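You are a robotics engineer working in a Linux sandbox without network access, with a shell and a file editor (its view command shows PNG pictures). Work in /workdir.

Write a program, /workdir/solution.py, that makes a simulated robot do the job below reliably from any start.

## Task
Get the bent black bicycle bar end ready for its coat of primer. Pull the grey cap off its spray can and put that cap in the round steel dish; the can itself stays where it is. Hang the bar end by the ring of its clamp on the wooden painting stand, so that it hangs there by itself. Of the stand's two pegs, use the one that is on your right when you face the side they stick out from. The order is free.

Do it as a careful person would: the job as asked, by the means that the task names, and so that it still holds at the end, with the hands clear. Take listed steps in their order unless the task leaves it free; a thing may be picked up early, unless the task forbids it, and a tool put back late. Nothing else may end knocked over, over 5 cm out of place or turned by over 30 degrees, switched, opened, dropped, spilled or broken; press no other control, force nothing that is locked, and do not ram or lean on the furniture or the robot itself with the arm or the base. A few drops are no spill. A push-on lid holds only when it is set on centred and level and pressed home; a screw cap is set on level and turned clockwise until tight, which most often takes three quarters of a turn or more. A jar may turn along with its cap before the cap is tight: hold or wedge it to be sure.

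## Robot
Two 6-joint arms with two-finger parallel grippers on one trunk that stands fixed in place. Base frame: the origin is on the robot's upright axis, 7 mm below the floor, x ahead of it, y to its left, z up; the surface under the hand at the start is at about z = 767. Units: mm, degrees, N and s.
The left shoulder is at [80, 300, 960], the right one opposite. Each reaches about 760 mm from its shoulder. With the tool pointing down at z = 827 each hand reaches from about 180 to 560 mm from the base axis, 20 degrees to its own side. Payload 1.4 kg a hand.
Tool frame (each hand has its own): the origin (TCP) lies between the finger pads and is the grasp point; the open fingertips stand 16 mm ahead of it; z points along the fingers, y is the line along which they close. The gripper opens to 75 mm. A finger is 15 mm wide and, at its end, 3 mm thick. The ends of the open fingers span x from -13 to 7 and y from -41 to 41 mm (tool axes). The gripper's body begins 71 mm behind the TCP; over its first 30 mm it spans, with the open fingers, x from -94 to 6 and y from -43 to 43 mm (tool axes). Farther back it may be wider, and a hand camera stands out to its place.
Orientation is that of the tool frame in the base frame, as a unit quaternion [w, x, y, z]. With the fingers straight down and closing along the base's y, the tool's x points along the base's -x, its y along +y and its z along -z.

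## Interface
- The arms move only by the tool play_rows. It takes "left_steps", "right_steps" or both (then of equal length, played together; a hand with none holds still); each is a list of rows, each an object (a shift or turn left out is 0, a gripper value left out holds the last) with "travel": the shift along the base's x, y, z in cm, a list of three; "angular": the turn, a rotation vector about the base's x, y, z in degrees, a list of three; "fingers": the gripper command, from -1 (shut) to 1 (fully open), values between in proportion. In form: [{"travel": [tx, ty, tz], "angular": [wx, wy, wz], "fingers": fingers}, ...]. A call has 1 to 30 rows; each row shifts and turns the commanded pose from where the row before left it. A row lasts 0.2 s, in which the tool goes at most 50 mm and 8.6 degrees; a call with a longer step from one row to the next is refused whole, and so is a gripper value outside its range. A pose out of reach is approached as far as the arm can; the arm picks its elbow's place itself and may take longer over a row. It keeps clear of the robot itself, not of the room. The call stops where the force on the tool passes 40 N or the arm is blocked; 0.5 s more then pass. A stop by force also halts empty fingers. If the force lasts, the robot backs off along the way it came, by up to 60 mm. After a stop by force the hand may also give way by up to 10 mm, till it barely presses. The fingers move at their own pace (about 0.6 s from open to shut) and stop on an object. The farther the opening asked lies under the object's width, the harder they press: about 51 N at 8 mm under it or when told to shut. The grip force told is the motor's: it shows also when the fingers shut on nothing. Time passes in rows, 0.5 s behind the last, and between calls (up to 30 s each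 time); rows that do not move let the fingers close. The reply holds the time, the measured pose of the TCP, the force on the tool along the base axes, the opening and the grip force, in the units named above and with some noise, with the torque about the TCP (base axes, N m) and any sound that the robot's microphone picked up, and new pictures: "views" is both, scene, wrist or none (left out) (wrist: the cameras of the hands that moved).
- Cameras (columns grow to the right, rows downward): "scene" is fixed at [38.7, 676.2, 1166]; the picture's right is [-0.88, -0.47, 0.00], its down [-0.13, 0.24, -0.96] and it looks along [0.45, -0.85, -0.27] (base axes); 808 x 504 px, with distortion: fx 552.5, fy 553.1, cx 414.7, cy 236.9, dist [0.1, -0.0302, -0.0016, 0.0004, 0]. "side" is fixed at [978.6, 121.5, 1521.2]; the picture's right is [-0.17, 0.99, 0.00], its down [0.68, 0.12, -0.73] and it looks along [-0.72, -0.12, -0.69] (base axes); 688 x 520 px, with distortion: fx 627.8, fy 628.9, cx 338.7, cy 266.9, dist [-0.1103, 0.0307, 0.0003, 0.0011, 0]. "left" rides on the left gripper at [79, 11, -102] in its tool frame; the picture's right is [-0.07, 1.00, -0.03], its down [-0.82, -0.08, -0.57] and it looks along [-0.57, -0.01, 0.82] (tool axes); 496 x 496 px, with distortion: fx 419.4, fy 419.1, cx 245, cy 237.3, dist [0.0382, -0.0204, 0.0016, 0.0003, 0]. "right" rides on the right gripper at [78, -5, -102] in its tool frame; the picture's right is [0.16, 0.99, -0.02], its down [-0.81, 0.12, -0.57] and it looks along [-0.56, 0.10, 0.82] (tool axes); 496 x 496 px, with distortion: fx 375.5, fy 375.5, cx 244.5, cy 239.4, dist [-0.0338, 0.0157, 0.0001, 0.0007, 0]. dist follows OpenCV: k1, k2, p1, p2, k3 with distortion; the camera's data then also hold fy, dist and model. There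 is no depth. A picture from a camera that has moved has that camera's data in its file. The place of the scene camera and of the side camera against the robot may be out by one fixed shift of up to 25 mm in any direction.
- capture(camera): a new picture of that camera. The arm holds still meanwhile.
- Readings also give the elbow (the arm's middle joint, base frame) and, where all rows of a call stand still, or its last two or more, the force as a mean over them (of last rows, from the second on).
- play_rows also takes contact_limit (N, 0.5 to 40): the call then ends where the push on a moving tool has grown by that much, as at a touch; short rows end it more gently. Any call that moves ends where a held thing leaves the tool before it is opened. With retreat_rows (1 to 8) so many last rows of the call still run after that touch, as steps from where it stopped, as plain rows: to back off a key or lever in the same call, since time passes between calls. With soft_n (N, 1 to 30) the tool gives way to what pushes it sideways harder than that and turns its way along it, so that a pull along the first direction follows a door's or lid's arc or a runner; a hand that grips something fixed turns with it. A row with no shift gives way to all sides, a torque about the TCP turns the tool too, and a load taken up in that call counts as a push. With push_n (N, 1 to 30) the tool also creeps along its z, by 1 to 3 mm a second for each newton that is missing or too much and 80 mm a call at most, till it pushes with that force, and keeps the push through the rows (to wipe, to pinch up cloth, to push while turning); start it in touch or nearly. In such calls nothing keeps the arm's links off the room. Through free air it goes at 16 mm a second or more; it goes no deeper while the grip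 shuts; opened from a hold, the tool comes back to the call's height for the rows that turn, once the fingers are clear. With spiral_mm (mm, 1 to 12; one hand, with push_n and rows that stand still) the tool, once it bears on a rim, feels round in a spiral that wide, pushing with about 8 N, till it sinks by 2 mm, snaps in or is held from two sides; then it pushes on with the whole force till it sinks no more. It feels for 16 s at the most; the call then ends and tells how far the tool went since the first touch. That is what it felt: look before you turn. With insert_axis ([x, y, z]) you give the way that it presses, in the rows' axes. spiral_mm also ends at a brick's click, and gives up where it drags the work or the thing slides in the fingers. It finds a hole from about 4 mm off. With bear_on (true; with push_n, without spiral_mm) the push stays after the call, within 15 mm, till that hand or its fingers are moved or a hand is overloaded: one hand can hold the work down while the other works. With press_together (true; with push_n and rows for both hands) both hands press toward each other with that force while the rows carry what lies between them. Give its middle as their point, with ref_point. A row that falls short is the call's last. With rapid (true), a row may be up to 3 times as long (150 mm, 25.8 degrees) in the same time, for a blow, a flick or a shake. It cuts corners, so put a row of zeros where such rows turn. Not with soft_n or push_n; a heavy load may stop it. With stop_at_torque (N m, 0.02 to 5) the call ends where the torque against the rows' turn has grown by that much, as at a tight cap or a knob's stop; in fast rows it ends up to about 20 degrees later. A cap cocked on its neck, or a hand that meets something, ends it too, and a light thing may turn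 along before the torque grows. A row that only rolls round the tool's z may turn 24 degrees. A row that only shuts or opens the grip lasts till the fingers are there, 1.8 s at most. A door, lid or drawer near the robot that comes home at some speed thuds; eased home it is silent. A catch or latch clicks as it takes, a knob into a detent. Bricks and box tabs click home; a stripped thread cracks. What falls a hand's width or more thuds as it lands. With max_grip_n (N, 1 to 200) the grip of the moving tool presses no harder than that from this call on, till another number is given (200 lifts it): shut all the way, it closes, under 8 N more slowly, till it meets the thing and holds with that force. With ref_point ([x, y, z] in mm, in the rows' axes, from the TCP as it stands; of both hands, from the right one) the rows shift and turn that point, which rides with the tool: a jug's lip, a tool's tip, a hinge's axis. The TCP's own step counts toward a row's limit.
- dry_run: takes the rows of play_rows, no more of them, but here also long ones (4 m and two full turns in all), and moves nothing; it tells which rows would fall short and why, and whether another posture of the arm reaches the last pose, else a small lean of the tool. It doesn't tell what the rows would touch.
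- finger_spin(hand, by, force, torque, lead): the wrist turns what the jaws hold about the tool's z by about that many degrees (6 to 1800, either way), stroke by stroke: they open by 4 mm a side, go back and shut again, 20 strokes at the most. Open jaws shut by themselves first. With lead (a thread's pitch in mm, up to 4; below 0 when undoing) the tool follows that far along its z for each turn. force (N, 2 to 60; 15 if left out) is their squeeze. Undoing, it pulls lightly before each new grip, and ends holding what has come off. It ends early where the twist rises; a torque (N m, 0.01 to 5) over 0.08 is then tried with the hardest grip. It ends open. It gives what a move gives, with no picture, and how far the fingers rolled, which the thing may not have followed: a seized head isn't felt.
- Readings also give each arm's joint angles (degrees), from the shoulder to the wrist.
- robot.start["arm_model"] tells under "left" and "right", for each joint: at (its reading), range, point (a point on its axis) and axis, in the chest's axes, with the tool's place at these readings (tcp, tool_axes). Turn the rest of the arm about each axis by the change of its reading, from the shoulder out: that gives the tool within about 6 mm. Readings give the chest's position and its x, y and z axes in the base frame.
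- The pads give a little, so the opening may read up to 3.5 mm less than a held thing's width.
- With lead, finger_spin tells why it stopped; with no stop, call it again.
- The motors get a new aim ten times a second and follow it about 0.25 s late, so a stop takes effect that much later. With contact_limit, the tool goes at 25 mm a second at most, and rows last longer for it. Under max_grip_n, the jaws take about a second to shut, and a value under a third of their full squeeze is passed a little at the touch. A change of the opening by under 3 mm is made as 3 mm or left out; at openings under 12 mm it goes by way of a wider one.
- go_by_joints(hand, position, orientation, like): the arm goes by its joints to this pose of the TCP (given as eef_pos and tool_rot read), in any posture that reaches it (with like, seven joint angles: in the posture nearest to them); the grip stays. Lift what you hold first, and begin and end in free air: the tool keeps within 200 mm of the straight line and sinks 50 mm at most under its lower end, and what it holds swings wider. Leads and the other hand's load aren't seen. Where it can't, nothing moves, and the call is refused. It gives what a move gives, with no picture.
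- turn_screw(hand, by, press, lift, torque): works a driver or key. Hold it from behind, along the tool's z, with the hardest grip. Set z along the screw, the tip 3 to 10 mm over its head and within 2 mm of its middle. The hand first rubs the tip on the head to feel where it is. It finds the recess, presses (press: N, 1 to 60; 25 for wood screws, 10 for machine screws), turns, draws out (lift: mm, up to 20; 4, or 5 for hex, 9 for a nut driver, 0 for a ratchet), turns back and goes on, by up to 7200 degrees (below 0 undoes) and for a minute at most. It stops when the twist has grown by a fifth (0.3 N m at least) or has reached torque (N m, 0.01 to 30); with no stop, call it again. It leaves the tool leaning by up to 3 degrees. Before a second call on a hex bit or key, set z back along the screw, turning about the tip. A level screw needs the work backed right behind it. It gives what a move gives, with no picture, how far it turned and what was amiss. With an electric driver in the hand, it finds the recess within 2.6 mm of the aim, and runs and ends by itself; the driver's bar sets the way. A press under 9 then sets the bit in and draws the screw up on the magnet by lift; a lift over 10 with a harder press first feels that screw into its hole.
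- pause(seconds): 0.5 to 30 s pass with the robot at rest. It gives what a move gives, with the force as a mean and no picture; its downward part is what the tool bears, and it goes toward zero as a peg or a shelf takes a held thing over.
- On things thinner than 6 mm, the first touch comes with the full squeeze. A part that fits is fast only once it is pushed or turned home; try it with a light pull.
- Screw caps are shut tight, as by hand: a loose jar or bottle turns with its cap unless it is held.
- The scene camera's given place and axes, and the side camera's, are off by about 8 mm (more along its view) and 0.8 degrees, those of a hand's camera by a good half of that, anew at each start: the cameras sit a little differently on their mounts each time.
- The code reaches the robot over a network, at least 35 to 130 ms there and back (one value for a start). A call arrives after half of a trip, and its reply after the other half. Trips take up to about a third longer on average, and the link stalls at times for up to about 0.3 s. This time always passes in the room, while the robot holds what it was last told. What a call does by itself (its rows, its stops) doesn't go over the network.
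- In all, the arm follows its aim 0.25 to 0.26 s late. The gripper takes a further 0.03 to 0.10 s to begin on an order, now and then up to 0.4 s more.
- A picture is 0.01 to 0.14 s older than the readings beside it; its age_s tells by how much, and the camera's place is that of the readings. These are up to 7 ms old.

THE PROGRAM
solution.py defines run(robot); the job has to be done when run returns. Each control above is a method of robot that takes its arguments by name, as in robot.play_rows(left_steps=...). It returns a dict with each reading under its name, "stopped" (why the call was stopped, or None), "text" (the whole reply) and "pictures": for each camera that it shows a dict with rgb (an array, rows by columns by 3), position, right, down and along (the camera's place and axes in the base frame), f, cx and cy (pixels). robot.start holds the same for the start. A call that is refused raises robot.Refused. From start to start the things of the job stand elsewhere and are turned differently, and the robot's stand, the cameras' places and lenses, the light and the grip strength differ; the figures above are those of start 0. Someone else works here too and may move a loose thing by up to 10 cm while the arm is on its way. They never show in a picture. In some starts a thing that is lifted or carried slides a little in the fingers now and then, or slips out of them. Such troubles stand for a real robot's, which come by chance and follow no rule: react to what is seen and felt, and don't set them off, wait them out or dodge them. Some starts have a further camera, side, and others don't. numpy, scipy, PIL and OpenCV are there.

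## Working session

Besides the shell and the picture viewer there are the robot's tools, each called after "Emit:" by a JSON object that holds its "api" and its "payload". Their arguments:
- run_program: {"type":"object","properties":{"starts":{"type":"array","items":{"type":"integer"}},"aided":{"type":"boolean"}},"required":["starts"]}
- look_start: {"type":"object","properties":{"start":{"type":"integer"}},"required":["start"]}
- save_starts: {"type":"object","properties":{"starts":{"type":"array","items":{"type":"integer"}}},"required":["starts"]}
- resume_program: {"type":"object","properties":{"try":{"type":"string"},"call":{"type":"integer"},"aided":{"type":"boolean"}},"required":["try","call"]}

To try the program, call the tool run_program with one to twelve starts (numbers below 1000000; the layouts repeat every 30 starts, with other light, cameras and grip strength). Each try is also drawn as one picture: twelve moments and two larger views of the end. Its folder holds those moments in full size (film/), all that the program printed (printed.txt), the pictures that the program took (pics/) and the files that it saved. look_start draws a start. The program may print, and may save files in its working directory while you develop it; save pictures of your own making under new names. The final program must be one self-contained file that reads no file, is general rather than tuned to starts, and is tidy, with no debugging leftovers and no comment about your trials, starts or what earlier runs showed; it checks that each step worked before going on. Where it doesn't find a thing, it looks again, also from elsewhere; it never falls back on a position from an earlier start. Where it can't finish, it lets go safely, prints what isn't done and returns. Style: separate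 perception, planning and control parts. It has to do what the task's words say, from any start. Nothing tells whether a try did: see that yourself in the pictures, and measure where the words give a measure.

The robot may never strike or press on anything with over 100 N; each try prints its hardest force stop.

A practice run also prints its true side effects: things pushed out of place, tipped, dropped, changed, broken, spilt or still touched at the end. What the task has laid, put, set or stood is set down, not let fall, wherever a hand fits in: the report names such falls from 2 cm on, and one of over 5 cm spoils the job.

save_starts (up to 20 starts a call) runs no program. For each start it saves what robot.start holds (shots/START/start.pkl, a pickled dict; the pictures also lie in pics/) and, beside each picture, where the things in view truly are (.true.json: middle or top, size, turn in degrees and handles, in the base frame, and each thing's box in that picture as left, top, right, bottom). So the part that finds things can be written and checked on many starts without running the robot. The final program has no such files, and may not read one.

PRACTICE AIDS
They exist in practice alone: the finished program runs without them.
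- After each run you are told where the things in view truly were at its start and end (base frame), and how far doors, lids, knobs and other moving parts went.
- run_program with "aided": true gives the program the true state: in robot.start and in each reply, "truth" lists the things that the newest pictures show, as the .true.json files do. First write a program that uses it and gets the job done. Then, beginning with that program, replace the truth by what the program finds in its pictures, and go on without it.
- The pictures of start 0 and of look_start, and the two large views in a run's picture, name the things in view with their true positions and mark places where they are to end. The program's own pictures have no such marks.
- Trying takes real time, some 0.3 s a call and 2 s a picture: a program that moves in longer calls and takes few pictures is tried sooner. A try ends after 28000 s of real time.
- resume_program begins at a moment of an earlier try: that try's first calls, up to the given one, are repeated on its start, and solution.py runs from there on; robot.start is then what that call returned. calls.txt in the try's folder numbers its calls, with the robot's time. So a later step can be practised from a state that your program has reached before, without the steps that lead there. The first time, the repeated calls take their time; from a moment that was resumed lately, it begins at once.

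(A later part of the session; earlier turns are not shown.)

Emit:
{"api": "run_program", "payload": {"starts": [283,284,285,256,289,290,261,262,267,269]}}

```text
start 283: the program ran to its end; ended at 499 s after 185 calls; force stops 0; side effects: none; picture: runs/029_start283/film.png
truly, at the start (base frame, mm): grey primer spray can middle [454.0, -1.0, 842.0], turned -126.0 degrees; grey primer can cap middle [454.0, -1.0, 933.0], turned -126.0 degrees; steel parts dish middle [441.0, -188.0, 774.0], turned -114.0 degrees; right bar end middle [533.0, 204.0, 769.0], turned 179.0 degrees; right dowel top [703.0, -104.0, 1015.0], turned -156.0 degrees; bar of polishing compound middle [463.0, -496.0, 767.0], turned -95.0 degrees; gloss blue spray can middle [627.0, 359.0, 842.0], turned -88.0 degrees; gloss blue can cap middle [627.0, 359.0, 933.0], turned -88.0 degrees; hex key middle [332.0, -525.0, 757.0], turned -122.0 degrees; gloss red spray can middle [624.0, 455.0, 842.0], turned -57.0 degrees; gloss red can cap middle [624.0, 455.0, 933.0], turned -57.0 degrees; pinch bolt middle [622.0, 174.0, 775.0], turned 179.0 degrees; polishing mop middle [674.0, -321.0, 778.0], turned -92.0 degrees; sanding block middle [481.0, -672.0, 770.0], turned -95.0 degrees; painting stand middle [767.0, -75.0, 900.0], turned -156.0 degrees
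truly, at the end (base frame, mm): grey primer spray can middle [454.0, -1.0, 842.0], turned -125.0 degrees; grey primer can cap middle [447.0, -185.0, 790.0], turned -162.0 degrees; steel parts dish middle [441.0, -188.0, 774.0], turned -114.0 degrees; right bar end middle [703.0, -101.0, 934.0], turned 71.0 degrees; right dowel top [703.0, -104.0, 1015.0], turned -156.0 degrees; hex key middle [332.0, -525.0, 757.0], turned -122.0 degrees; gloss blue can cap middle [627.0, 359.0, 933.0], turned -88.0 degrees; bar of polishing compound middle [463.0, -496.0, 767.0], turned -95.0 degrees; gloss red can cap middle [624.0, 455.0, 933.0], turned -57.0 degrees; gloss blue spray can middle [627.0, 359.0, 842.0], turned -88.0 degrees; gloss red spray can middle [624.0, 455.0, 842.0], turned -57.0 degrees; grey primer spray nozzle middle [454.0, -1.0, 940.0], slid to -0.0 (shut 0.0, open 3.0)
truly, parts that move: grey primer spray nozzle slides from 0 (shut) to 3 (open) mm: -0 at the start, -0 to -0 on the way, -0 at the end; table vice screw turns from -634 (shut) to 2336 (open) degrees: 0 at the start, 0 to 0 on the way, 0 at the end
The job is done.

start 284: the program ran to its end; ended at 557 s after 196 calls; force stops 0; side effects: none; picture: runs/029_start284/film.png
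truly, at the start (base frame, mm): grey primer spray can middle [429.0, -70.0, 852.0], turned -178.0 degrees; grey primer can cap middle [429.0, -70.0, 943.0], turned -178.0 degrees; steel parts dish middle [529.0, -213.0, 784.0], turned -138.0 degrees; right bar end middle [551.0, 201.0, 779.0], turned -176.0 degrees; right dowel top [741.0, -76.0, 1025.0], turned -159.0 degrees; gloss blue spray can middle [619.0, 362.0, 852.0], turned -139.0 degrees; gloss blue can cap middle [619.0, 362.0, 943.0], turned -139.0 degrees; gloss red spray can middle [594.0, 459.0, 852.0], turned -133.0 degrees; gloss red can cap middle [594.0, 459.0, 943.0], turned -133.0 degrees; hex key middle [483.0, -530.0, 767.0], turned -101.0 degrees; bar of polishing compound middle [554.0, -508.0, 777.0], turned -89.0 degrees; pinch bolt middle [643.0, 179.0, 785.0], turned -176.0 degrees; polishing mop middle [704.0, -271.0, 788.0], turned -133.0 degrees; sanding block middle [579.0, -683.0, 780.0], turned -38.0 degrees; blue rag middle [826.0, 247.0, 765.0], its own corners [[737.0, 305.0, 765.0], [768.0, 159.0, 765.0], [914.0, 190.0, 765.0], [884.0, 334.0, 765.0]], 100% lying open
truly, at the end (base frame, mm): grey primer spray can middle [429.0, -71.0, 852.0], turned -178.0 degrees; grey primer can cap middle [530.0, -216.0, 800.0], turned 100.0 degrees; steel parts dish middle [529.0, -213.0, 784.0], turned -138.0 degrees; right bar end middle [742.0, -75.0, 943.0], turned 69.0 degrees; right dowel top [741.0, -76.0, 1025.0], turned -159.0 degrees; gloss red can cap middle [594.0, 459.0, 943.0], turned -133.0 degrees; grey primer spray nozzle middle [429.0, -71.0, 950.0], slid to -0.0 (shut 0.0, open 3.0); gloss blue can cap middle [619.0, 362.0, 943.0], turned -139.0 degrees; gloss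 red spray can middle [594.0, 459.0, 852.0], turned -133.0 degrees; hex key middle [483.0, -530.0, 767.0], turned -101.0 degrees; gloss blue spray can middle [619.0, 362.0, 852.0], turned -139.0 degrees; bar of polishing compound middle [554.0, -508.0, 777.0], turned -89.0 degrees
truly, parts that move: grey primer spray nozzle slides from 0 (shut) to 3 (open) mm: -0 at the start, -0 to -0 on the way, -0 at the end
Setback in hanging the bar end on the right peg: the left hand lost what it held.
The job is done.

start 285: the program ran to its end; ended at 505 s after 176 calls; force stops 0; side effects: none; picture: runs/029_start285/film.png
truly, at the start (base frame, mm): grey primer spray can middle [547.0, -17.0, 841.0], turned 144.0 degrees; grey primer can cap middle [547.0, -17.0, 933.0], turned 144.0 degrees; steel parts dish middle [419.0, -271.0, 775.0], turned -179.0 degrees; right bar end middle [577.0, 208.0, 768.0], turned -179.0 degrees; right dowel top [690.0, -111.0, 1014.0], turned -164.0 degrees; hex key middle [373.0, -457.0, 756.0], turned -122.0 degrees; bar of polishing compound middle [463.0, -484.0, 766.0], turned -90.0 degrees; gloss blue spray can middle [660.0, 337.0, 841.0], turned -55.0 degrees; gloss blue can cap middle [660.0, 337.0, 933.0], turned -55.0 degrees; gloss red spray can middle [653.0, 450.0, 841.0], turned -138.0 degrees; gloss red can cap middle [653.0, 450.0, 933.0], turned -138.0 degrees; polishing mop middle [677.0, -337.0, 777.0], turned -114.0 degrees; pinch bolt middle [668.0, 181.0, 775.0], turned -179.0 degrees; sanding block middle [463.0, -661.0, 769.0], turned -88.0 degrees; painting stand middle [757.0, -91.0, 899.0], turned -164.0 degrees
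truly, at the end (base frame, mm): grey primer spray can middle [547.0, -17.0, 841.0], turned 144.0 degrees; grey primer can cap middle [422.0, -270.0, 791.0], turned 88.0 degrees; steel parts dish middle [419.0, -271.0, 775.0], turned -179.0 degrees; right bar end middle [687.0, -99.0, 933.0], turned 81.0 degrees; right dowel top [690.0, -111.0, 1014.0], turned -164.0 degrees; hex key middle [373.0, -457.0, 756.0], turned -122.0 degrees; bar of polishing compound middle [463.0, -484.0, 766.0], turned -90.0 degrees; gloss blue can cap middle [660.0, 337.0, 933.0], turned -55.0 degrees; gloss red can cap middle [653.0, 450.0, 933.0], turned -138.0 degrees; gloss blue spray can middle [660.0, 337.0, 841.0], turned -55.0 degrees; gloss red spray can middle [653.0, 450.0, 841.0], turned -138.0 degrees
truly, parts that move: grey primer spray nozzle slides from 0 (shut) to 3 (open) mm: -0 at the start, -0 to -0 on the way, -0 at the end; table vice screw turns from -634 (shut) to 2336 (open) degrees: 0 at the start, 0 to 0 on the way, 0 at the end
The job is done.

start 256: the program ran to its end; ended at 546 s after 189 calls; force stops 0; side effects: none; picture: runs/029_start256/film.png
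truly, at the start (base frame, mm): grey primer spray can middle [413.0, 15.0, 847.0], turned -27.0 degrees; grey primer can cap middle [413.0, 15.0, 938.0], turned -27.0 degrees; steel parts dish middle [344.0, -147.0, 782.0], turned -124.0 degrees; right bar end middle [477.0, 224.0, 774.0], turned -176.0 degrees; right dowel top [634.0, -48.0, 1020.0], turned -152.0 degrees; gloss blue spray can middle [529.0, 368.0, 847.0], turned -83.0 degrees; gloss blue can cap middle [529.0, 368.0, 938.0], turned -83.0 degrees; polishing mop middle [518.0, -308.0, 783.0], turned -81.0 degrees; bar of polishing compound middle [427.0, -461.0, 772.0], turned -89.0 degrees; hex key middle [321.0, -457.0, 762.0], turned 92.0 degrees; pinch bolt middle [569.0, 202.0, 780.0], turned -176.0 degrees; gloss red spray can middle [546.0, 492.0, 847.0], turned -53.0 degrees; gloss red can cap middle [546.0, 492.0, 938.0], turned -53.0 degrees; sanding block middle [496.0, -629.0, 775.0], turned -29.0 degrees; blue rag middle [739.0, 263.0, 760.0], its own corners [[654.0, 327.0, 760.0], [675.0, 179.0, 760.0], [823.0, 200.0, 760.0], [802.0, 347.0, 760.0]], 100% lying open; painting stand middle [696.0, -16.0, 905.0], turned -152.0 degrees
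truly, at the end (base frame, mm): grey primer spray can middle [413.0, 15.0, 847.0], turned -27.0 degrees; grey primer can cap middle [342.0, -150.0, 797.0], turned -29.0 degrees; steel parts dish middle [344.0, -147.0, 782.0], turned -124.0 degrees; right bar end middle [623.0, -22.0, 940.0], turned 70.0 degrees; right dowel top [634.0, -48.0, 1020.0], turned -152.0 degrees; gloss blue can cap middle [529.0, 368.0, 938.0], turned -83.0 degrees; hex key middle [321.0, -457.0, 762.0], turned 92.0 degrees; gloss red can cap middle [546.0, 492.0, 938.0], turned -53.0 degrees; bar of polishing compound middle [427.0, -461.0, 772.0], turned -89.0 degrees; gloss blue spray can middle [529.0, 368.0, 847.0], turned -83.0 degrees; gloss red spray can middle [546.0, 492.0, 847.0], turned -53.0 degrees; polishing mop middle [518.0, -308.0, 783.0], turned -81.0 degrees; grey primer spray nozzle middle [413.0, 15.0, 945.0], slid to -0.0 (shut 0.0, open 3.0); sanding block middle [496.0, -629.0, 775.0], turned -29.0 degrees
truly, parts that move: grey primer spray nozzle slides from 0 (shut) to 3 (open) mm: -0 at the start, -0 to -0 on the way, -0 at the end; table vice screw turns from -634 (shut) to 2336 (open) degrees: 0 at the start, 0 to 0 on the way, 0 at the end; table vice jaw slides from -7 (shut) to 26 (open) mm: 0 at the start, 0 to 0 on the way, 0 at the end
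Setback in hanging the bar end on the right peg: the left hand lost what it held.
Setback in hanging the bar end on the right peg: the left hand lost what it held.
The job is done.

start 289: the program ran to its end; ended at 538 s after 173 calls; force stops 0; side effects: none; picture: runs/029_start289/film.png
truly, at the start (base frame, mm): grey primer spray can middle [452.0, 205.0, 849.0], turned -63.0 degrees; grey primer can cap middle [452.0, 205.0, 940.0], turned -63.0 degrees; steel parts dish middle [368.0, 60.0, 784.0], turned -62.0 degrees; right bar end middle [231.0, 484.0, 776.0], turned -145.0 degrees; right dowel top [537.0, 352.0, 1022.0], turned -118.0 degrees; hex key middle [549.0, -211.0, 764.0], turned -44.0 degrees; pinch bolt middle [321.0, 512.0, 782.0], turned -145.0 degrees; bar of polishing compound middle [617.0, -119.0, 774.0], turned -45.0 degrees; painting stand middle [571.0, 414.0, 906.0], turned -118.0 degrees; gloss blue spray can middle [200.0, 623.0, 849.0], turned -32.0 degrees; gloss blue can cap middle [200.0, 623.0, 940.0], turned -32.0 degrees; sanding block middle [752.0, -176.0, 776.0], turned -94.0 degrees; blue rag middle [422.0, 663.0, 762.0], its own corners [[316.0, 661.0, 762.0], [423.0, 557.0, 762.0], [527.0, 664.0, 762.0], [422.0, 768.0, 762.0]], 100% lying open; polishing mop middle [686.0, 137.0, 785.0], turned -48.0 degrees
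truly, at the end (base frame, mm): grey primer spray can middle [452.0, 206.0, 849.0], turned -63.0 degrees; grey primer can cap middle [370.0, 57.0, 799.0], turned -25.0 degrees; steel parts dish middle [368.0, 60.0, 784.0], turned -62.0 degrees; right bar end middle [512.0, 369.0, 942.0], turned 122.0 degrees; right dowel top [537.0, 353.0, 1022.0], turned -119.0 degrees; pinch bolt middle [535.0, 350.0, 1032.0], turned 122.0 degrees; grey primer spray nozzle middle [452.0, 206.0, 947.0], slid to -0.0 (shut 0.0, open 3.0); gloss blue can cap middle [200.0, 623.0, 940.0], turned -32.0 degrees; gloss blue spray can middle [200.0, 623.0, 849.0], turned -32.0 degrees; painting stand middle [571.0, 414.0, 906.0], turned -119.0 degrees; gloss red can cap middle [122.0, 727.0, 940.0], turned -20.0 degrees; hex key middle [549.0, -211.0, 764.0], turned -44.0 degrees; blue rag middle [422.0, 663.0, 762.0], its own corners [[316.0, 661.0, 762.0], [423.0, 557.0, 762.0], [527.0, 664.0, 762.0], [422.0, 768.0, 762.0]], 100% lying open; gloss red spray can middle [122.0, 727.0, 849.0], turned -20.0 degrees
truly, parts that move: table vice screw turns from -634 (shut) to 2336 (open) degrees: 0 at the start, 0 to 0 on the way, 0 at the end; grey primer spray nozzle slides from 0 (shut) to 3 (open) mm: -0 at the start, -0 to -0 on the way, -0 at the end
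The job is done.

start 290: the program ran to its end; ended at 468 s after 165 calls; force stops 0; side effects: none; picture: runs/029_start290/film.png
truly, at the start (base frame, mm): grey primer spray can middle [463.0, -134.0, 842.0], turned -68.0 degrees; grey primer can cap middle [463.0, -134.0, 933.0], turned -68.0 degrees; steel parts dish middle [601.0, -170.0, 775.0], turned -151.0 degrees; right bar end middle [402.0, 194.0, 769.0], turned -148.0 degrees; right dowel top [710.0, 59.0, 1015.0], turned -125.0 degrees; pinch bolt middle [494.0, 218.0, 775.0], turned -148.0 degrees; gloss blue spray can middle [374.0, 358.0, 842.0], turned -50.0 degrees; gloss blue can cap middle [374.0, 358.0, 933.0], turned -50.0 degrees; blue rag middle [618.0, 379.0, 755.0], its own corners [[512.0, 381.0, 755.0], [616.0, 274.0, 755.0], [723.0, 378.0, 755.0], [620.0, 484.0, 755.0]], 100% lying open; gloss red spray can middle [319.0, 442.0, 842.0], turned -52.0 degrees; gloss red can cap middle [319.0, 442.0, 933.0], turned -52.0 degrees; painting stand middle [749.0, 117.0, 899.0], turned -125.0 degrees; hex key middle [692.0, -446.0, 757.0], turned -62.0 degrees; bar of polishing compound middle [785.0, -387.0, 767.0], turned -49.0 degrees
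truly, at the end (base frame, mm): grey primer spray can middle [463.0, -134.0, 842.0], turned -68.0 degrees; grey primer can cap middle [602.0, -171.0, 791.0], turned -63.0 degrees; steel parts dish middle [601.0, -170.0, 775.0], turned -151.0 degrees; right bar end middle [692.0, 75.0, 935.0], turned 98.0 degrees; right dowel top [710.0, 59.0, 1015.0], turned -125.0 degrees; gloss red can cap middle [319.0, 442.0, 933.0], turned -52.0 degrees; gloss blue can cap middle [374.0, 358.0, 933.0], turned -50.0 degrees; gloss red spray can middle [319.0, 442.0, 842.0], turned -52.0 degrees; gloss blue spray can middle [374.0, 358.0, 842.0], turned -50.0 degrees; grey primer spray nozzle middle [463.0, -134.0, 940.0], slid to -0.0 (shut 0.0, open 3.0)
truly, parts that move: grey primer spray nozzle slides from 0 (shut) to 3 (open) mm: -0 at the start, -0 to -0 on the way, -0 at the end
Setback in hanging the bar end on the right peg: the left hand lost what it held.
The job is done.

start 261: the program ran to its end; ended at 490 s after 175 calls; force stops 0; side effects: none; picture: runs/029_start261/film.png
truly, at the start (base frame, mm): grey primer spray can middle [436.0, -75.0, 845.0], turned -175.0 degrees; grey primer can cap middle [436.0, -75.0, 937.0], turned -175.0 degrees; steel parts dish middle [369.0, -339.0, 778.0], turned -67.0 degrees; right bar end middle [505.0, 185.0, 772.0], turned 178.0 degrees; right dowel top [618.0, -120.0, 1018.0], turned -164.0 degrees; polishing mop middle [507.0, -310.0, 781.0], turned -118.0 degrees; gloss blue spray can middle [602.0, 325.0, 845.0], turned -135.0 degrees; gloss blue can cap middle [602.0, 325.0, 937.0], turned -135.0 degrees; bar of polishing compound middle [349.0, -517.0, 770.0], turned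 -100.0 degrees; hex key middle [261.0, -461.0, 760.0], turned -81.0 degrees; gloss red spray can middle [611.0, 438.0, 845.0], turned -98.0 degrees; gloss red can cap middle [611.0, 438.0, 937.0], turned -98.0 degrees; pinch bolt middle [594.0, 154.0, 778.0], turned 178.0 degrees; painting stand middle [685.0, -101.0, 903.0], turned -164.0 degrees; sanding block middle [337.0, -681.0, 773.0], turned -110.0 degrees; blue rag middle [775.0, 173.0, 759.0], its own corners [[700.0, 249.0, 759.0], [699.0, 100.0, 759.0], [848.0, 99.0, 759.0], [850.0, 246.0, 759.0]], 100% lying open
truly, at the end (base frame, mm): grey primer spray can middle [437.0, -75.0, 845.0], turned -175.0 degrees; grey primer can cap middle [370.0, -339.0, 794.0], turned 129.0 degrees; steel parts dish middle [369.0, -339.0, 778.0], turned -67.0 degrees; right bar end middle [620.0, -123.0, 936.0], turned 63.0 degrees; right dowel top [618.0, -120.0, 1018.0], turned -164.0 degrees; hex key middle [261.0, -461.0, 760.0], turned -81.0 degrees; bar of polishing compound middle [349.0, -517.0, 770.0], turned -100.0 degrees; gloss blue can cap middle [602.0, 325.0, 937.0], turned -135.0 degrees; grey primer spray nozzle middle [437.0, -75.0, 943.0], slid to -0.0 (shut 0.0, open 3.0); polishing mop middle [507.0, -310.0, 781.0], turned -118.0 degrees; gloss blue spray can middle [602.0, 325.0, 845.0], turned -135.0 degrees; pinch bolt middle [625.0, -153.0, 1026.0], turned 63.0 degrees; sanding block middle [337.0, -681.0, 773.0], turned -110.0 degrees
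truly, parts that move: grey primer spray nozzle slides from 0 (shut) to 3 (open) mm: -0 at the start, -0 to -0 on the way, -0 at the end; table vice screw turns from -634 (shut) to 2336 (open) degrees: 0 at the start, 0 to 0 on the way, 0 at the end
The job is done.

start 262: the program ran to its end; ended at 501 s after 175 calls; force stops 0; side effects: none; picture: runs/029_start262/film.png
truly, at the start (base frame, mm): grey primer spray can middle [449.0, 67.0, 849.0], turned 64.0 degrees; grey primer can cap middle [449.0, 67.0, 940.0], turned 64.0 degrees; steel parts dish middle [416.0, -224.0, 783.0], turned -91.0 degrees; right bar end middle [566.0, 220.0, 775.0], turned 179.0 degrees; right dowel top [716.0, -86.0, 1021.0], turned -165.0 degrees; hex key middle [393.0, -438.0, 764.0], turned 37.0 degrees; bar of polishing compound middle [472.0, -461.0, 774.0], turned -97.0 degrees; gloss blue spray can middle [658.0, 356.0, 849.0], turned -58.0 degrees; gloss blue can cap middle [658.0, 356.0, 940.0], turned -58.0 degrees; polishing mop middle [643.0, -348.0, 784.0], turned -36.0 degrees; pinch bolt middle [655.0, 190.0, 782.0], turned 179.0 degrees; gloss red spray can middle [662.0, 480.0, 849.0], turned -137.0 degrees; gloss red can cap middle [662.0, 480.0, 940.0], turned -137.0 degrees; sanding block middle [411.0, -655.0, 776.0], turned -130.0 degrees; painting stand middle [784.0, -68.0, 906.0], turned -165.0 degrees
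truly, at the end (base frame, mm): grey primer spray can middle [449.0, 67.0, 849.0], turned 65.0 degrees; grey primer can cap middle [424.0, -221.0, 799.0], turned 28.0 degrees; steel parts dish middle [416.0, -224.0, 783.0], turned -91.0 degrees; right bar end middle [710.0, -67.0, 941.0], turned 95.0 degrees; right dowel top [716.0, -86.0, 1021.0], turned -165.0 degrees; hex key middle [393.0, -438.0, 764.0], turned 37.0 degrees; bar of polishing compound middle [472.0, -461.0, 774.0], turned -97.0 degrees; grey primer spray nozzle middle [449.0, 67.0, 946.0], slid to -0.0 (shut 0.0, open 3.0); gloss blue can cap middle [658.0, 356.0, 940.0], turned -58.0 degrees; gloss red can cap middle [662.0, 480.0, 940.0], turned -137.0 degrees; sanding block middle [411.0, -655.0, 776.0], turned -130.0 degrees; gloss blue spray can middle [658.0, 356.0, 849.0], turned -58.0 degrees
truly, parts that move: grey primer spray nozzle slides from 0 (shut) to 3 (open) mm: -0 at the start, -0 to -0 on the way, -0 at the end; table vice screw turns from -634 (shut) to 2336 (open) degrees: 0 at the start, 0 to 0 on the way, 0 at the end
The job is done.

start 267: the program ran to its end; ended at 410 s after 146 calls; force stops 0; side effects: none; picture: runs/029_start267/film.png
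truly, at the start (base frame, mm): grey primer spray can middle [452.0, 30.0, 845.0], turned 34.0 degrees; grey primer can cap middle [452.0, 30.0, 936.0], turned 34.0 degrees; steel parts dish middle [387.0, -105.0, 777.0], turned 70.0 degrees; right bar end middle [521.0, 194.0, 772.0], turned 170.0 degrees; right dowel top [650.0, -93.0, 1018.0], turned -168.0 degrees; gloss blue spray can middle [599.0, 348.0, 845.0], turned -150.0 degrees; hex key middle [321.0, -444.0, 760.0], turned -104.0 degrees; gloss blue can cap middle [599.0, 348.0, 936.0], turned -150.0 degrees; bar of polishing compound middle [407.0, -489.0, 770.0], turned -96.0 degrees; polishing mop middle [587.0, -310.0, 780.0], turned -55.0 degrees; gloss red spray can middle [603.0, 450.0, 845.0], turned -151.0 degrees; gloss red can cap middle [603.0, 450.0, 936.0], turned -151.0 degrees; pinch bolt middle [605.0, 151.0, 778.0], turned 170.0 degrees; painting stand middle [718.0, -78.0, 902.0], turned -168.0 degrees; blue rag middle [788.0, 202.0, 758.0], its own corners [[711.0, 274.0, 758.0], [715.0, 125.0, 758.0], [864.0, 130.0, 758.0], [860.0, 278.0, 758.0]], 100% lying open
truly, at the end (base frame, mm): grey primer spray can middle [453.0, 30.0, 845.0], turned 34.0 degrees; grey primer can cap middle [390.0, -102.0, 793.0], turned 11.0 degrees; steel parts dish middle [387.0, -105.0, 777.0], turned 70.0 degrees; right bar end middle [645.0, -62.0, 938.0], turned 74.0 degrees; right dowel top [650.0, -93.0, 1018.0], turned -168.0 degrees; hex key middle [321.0, -444.0, 760.0], turned -104.0 degrees; bar of polishing compound middle [407.0, -489.0, 770.0], turned -96.0 degrees; gloss blue can cap middle [599.0, 348.0, 936.0], turned -150.0 degrees; gloss red can cap middle [603.0, 450.0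, 936.0], turned -151.0 degrees; gloss blue spray can middle [599.0, 348.0, 845.0], turned -150.0 degrees; gloss red spray can middle [603.0, 450.0, 845.0], turned -151.0 degrees; grey primer spray nozzle middle [453.0, 30.0, 942.0], slid to -0.0 (shut 0.0, open 3.0); polishing mop middle [587.0, -310.0, 780.0], turned -55.0 degrees; sanding block middle [430.0, -656.0, 772.0], turned -123.0 degrees
truly, parts that move: grey primer spray nozzle slides from 0 (shut) to 3 (open) mm: -0 at the start, -0 to -0 on the way, -0 at the end
The job is done.

start 269: the program ran to its end; ended at 413 s after 140 calls; force stops 0; side effects: none; picture: runs/029_start269/film.png
truly, at the start (base frame, mm): grey primer spray can middle [447.0, 31.0, 853.0], turned 166.0 degrees; grey primer can cap middle [447.0, 31.0, 944.0], turned 166.0 degrees; steel parts dish middle [374.0, -156.0, 788.0], turned -78.0 degrees; right bar end middle [497.0, 299.0, 780.0], turned -180.0 degrees; right dowel top [681.0, -8.0, 1026.0], turned -154.0 degrees; bar of polishing compound middle [458.0, -424.0, 778.0], turned -89.0 degrees; hex key middle [402.0, -426.0, 768.0], turned -113.0 degrees; pinch bolt middle [587.0, 271.0, 786.0], turned -180.0 degrees; gloss blue spray can middle [572.0, 450.0, 853.0], turned -126.0 degrees; gloss blue can cap middle [572.0, 450.0, 944.0], turned -126.0 degrees; gloss red spray can middle [568.0, 542.0, 853.0], turned -52.0 degrees; gloss red can cap middle [568.0, 542.0, 944.0], turned -52.0 degrees; sanding block middle [455.0, -590.0, 781.0], turned -72.0 degrees; polishing mop middle [674.0, -192.0, 789.0], turned -35.0 degrees; blue rag middle [778.0, 321.0, 766.0], its own corners [[693.0, 385.0, 766.0], [714.0, 237.0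, 766.0], [861.0, 258.0, 766.0], [841.0, 405.0, 766.0]], 100% lying open
truly, at the end (base frame, mm): grey primer spray can middle [447.0, 31.0, 853.0], turned 166.0 degrees; grey primer can cap middle [380.0, -157.0, 803.0], turned 150.0 degrees; steel parts dish middle [374.0, -156.0, 788.0], turned -78.0 degrees; right bar end middle [671.0, 13.0, 946.0], turned 89.0 degrees; right dowel top [681.0, -8.0, 1026.0], turned -154.0 degrees; hex key middle [402.0, -426.0, 768.0], turned -113.0 degrees; gloss blue can cap middle [572.0, 450.0, 944.0], turned -126.0 degrees; bar of polishing compound middle [458.0, -424.0, 778.0], turned -89.0 degrees; gloss red can cap middle [568.0, 542.0, 944.0], turned -52.0 degrees; gloss blue spray can middle [572.0, 450.0, 853.0], turned -126.0 degrees; grey primer spray nozzle middle [447.0, 31.0, 951.0], slid to -0.0 (shut 0.0, open 3.0); sanding block middle [455.0, -590.0, 781.0], turned -72.0 degrees; gloss red spray can middle [568.0, 542.0, 853.0], turned -52.0 degrees
truly, parts that move: grey primer spray nozzle slides from 0 (shut) to 3 (open) mm: -0 at the start, -0 to -0 on the way, -0 at the end; table vice screw turns from -634 (shut) to 2336 (open) degrees: 0 at the start, 0 to 0 on the way, 0 at the end; table vice jaw slides from -7 (shut) to 26 (open) mm: 0 at the start, 0 to 0 on the way, 0 at the end; drill table slides from 0 (shut) to 200 (open) mm: -0 at the start, -0 to -0 on the way, -0 at the end
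The job is done.
```

```bash
cd /workdir
for d in runs/02[789]_*; do cmp -s solution.py $d/solution.py || echo DIFFERS $d; done; cmp solution.py dev/final_v1.py && echo "same as tested"
ls -d runs/02[789]_* | wc -l; grep -l "The job is done" runs/02[789]_*/printed.txt | wc -l; grep -H "Setback\|Not done" runs/02[789]_*/printed.txt | cut -c6-150
python3 - <<'E'
import cv2,glob,numpy as np
ims=[]
for d in sorted(glob.glob('runs/02[89]_*')):
    im=cv2.resize(cv2.imread(d+'/film.png')[400:600,960:],(384,240),interpolation=cv2.INTER_CUBIC)
    cv2.putText(im,d[-3:],(325,20),0,.7,(0,255,255),2); ims.append(im)
cv2.imwrite('/tmp/ends029.png',np.vstack([np.hstack(ims[i:i+4]) for i in range(0,20,4)]))
E
```

```text
same as tested
30
30
027_start244/printed.txt:Setback in hanging the bar end on the right peg: the left hand lost what it held.
027_start244/printed.txt:Setback in hanging the bar end on the right peg: the bar end cannot be hung as it lies in the hand.
027_start264/printed.txt:Setback in hanging the bar end on the right peg: the left hand lost what it held.
029_start256/printed.txt:Setback in hanging the bar end on the right peg: the left hand lost what it held.
029_start256/printed.txt:Setback in hanging the bar end on the right peg: the left hand lost what it held.
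029_start284/printed.txt:Setback in hanging the bar end on the right peg: the left hand lost what it held.
029_start290/printed.txt:Setback in hanging the bar end on the right peg: the left hand lost what it held.
```

View /tmp/ends029.png

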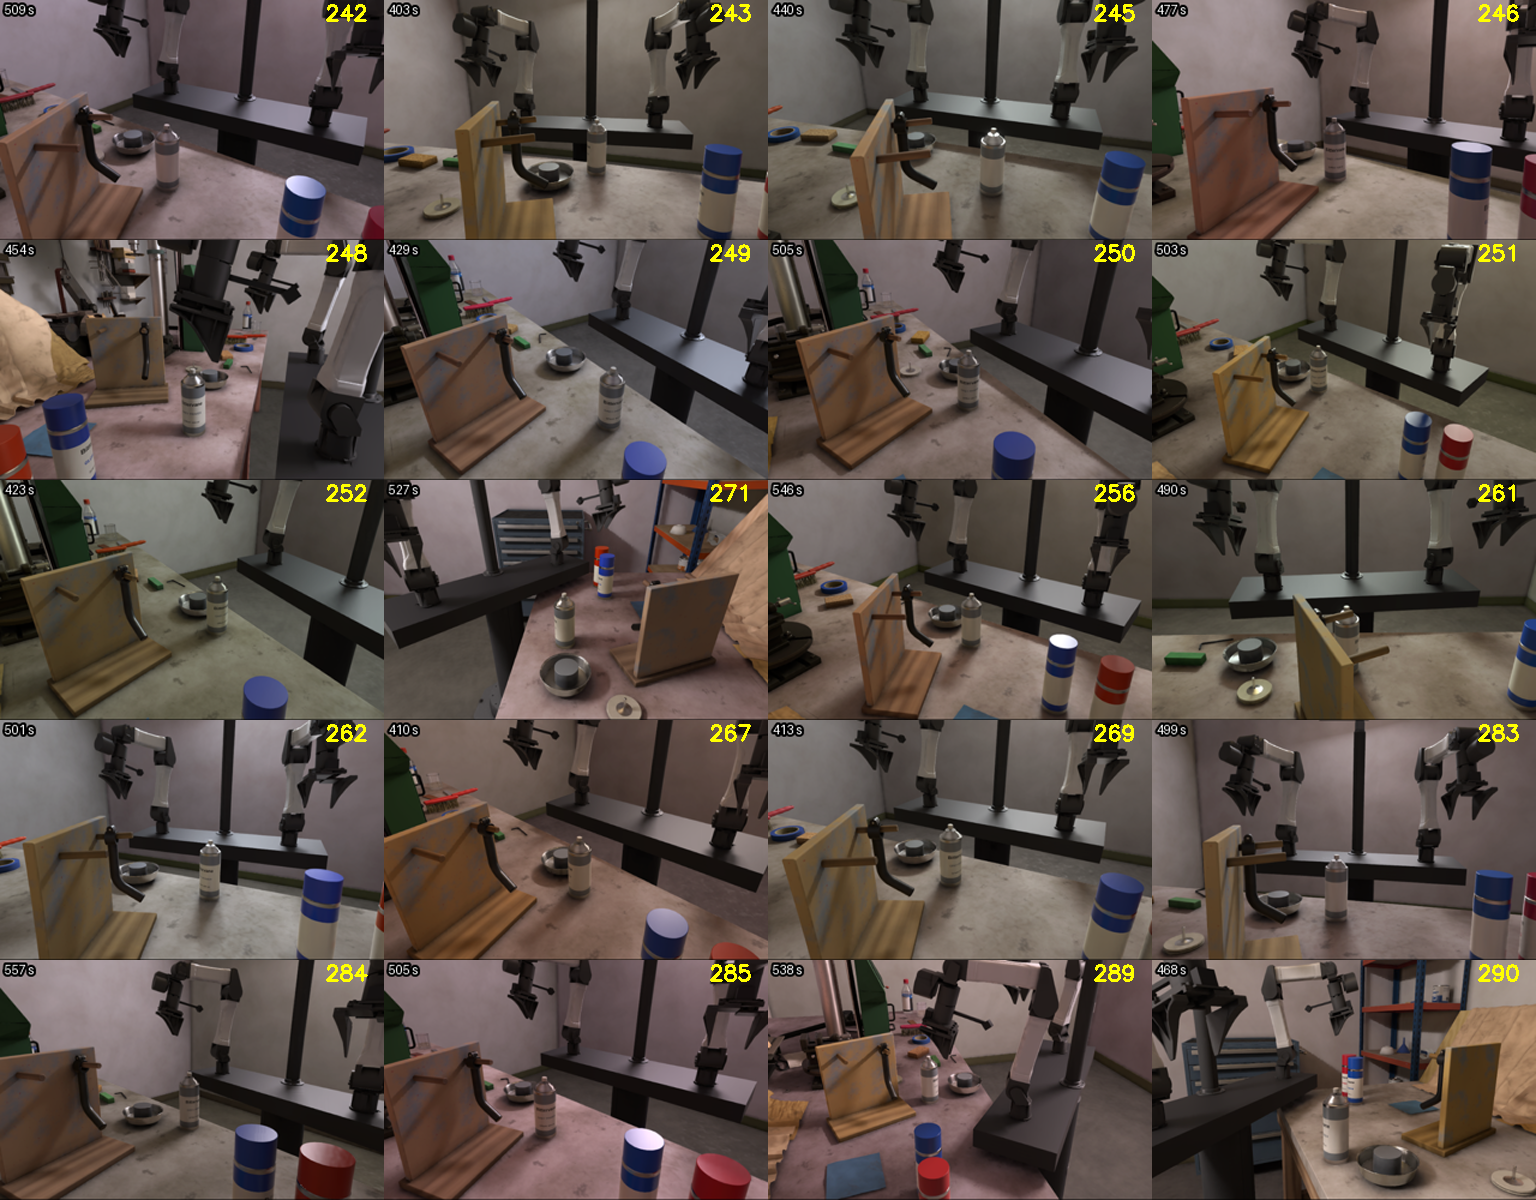

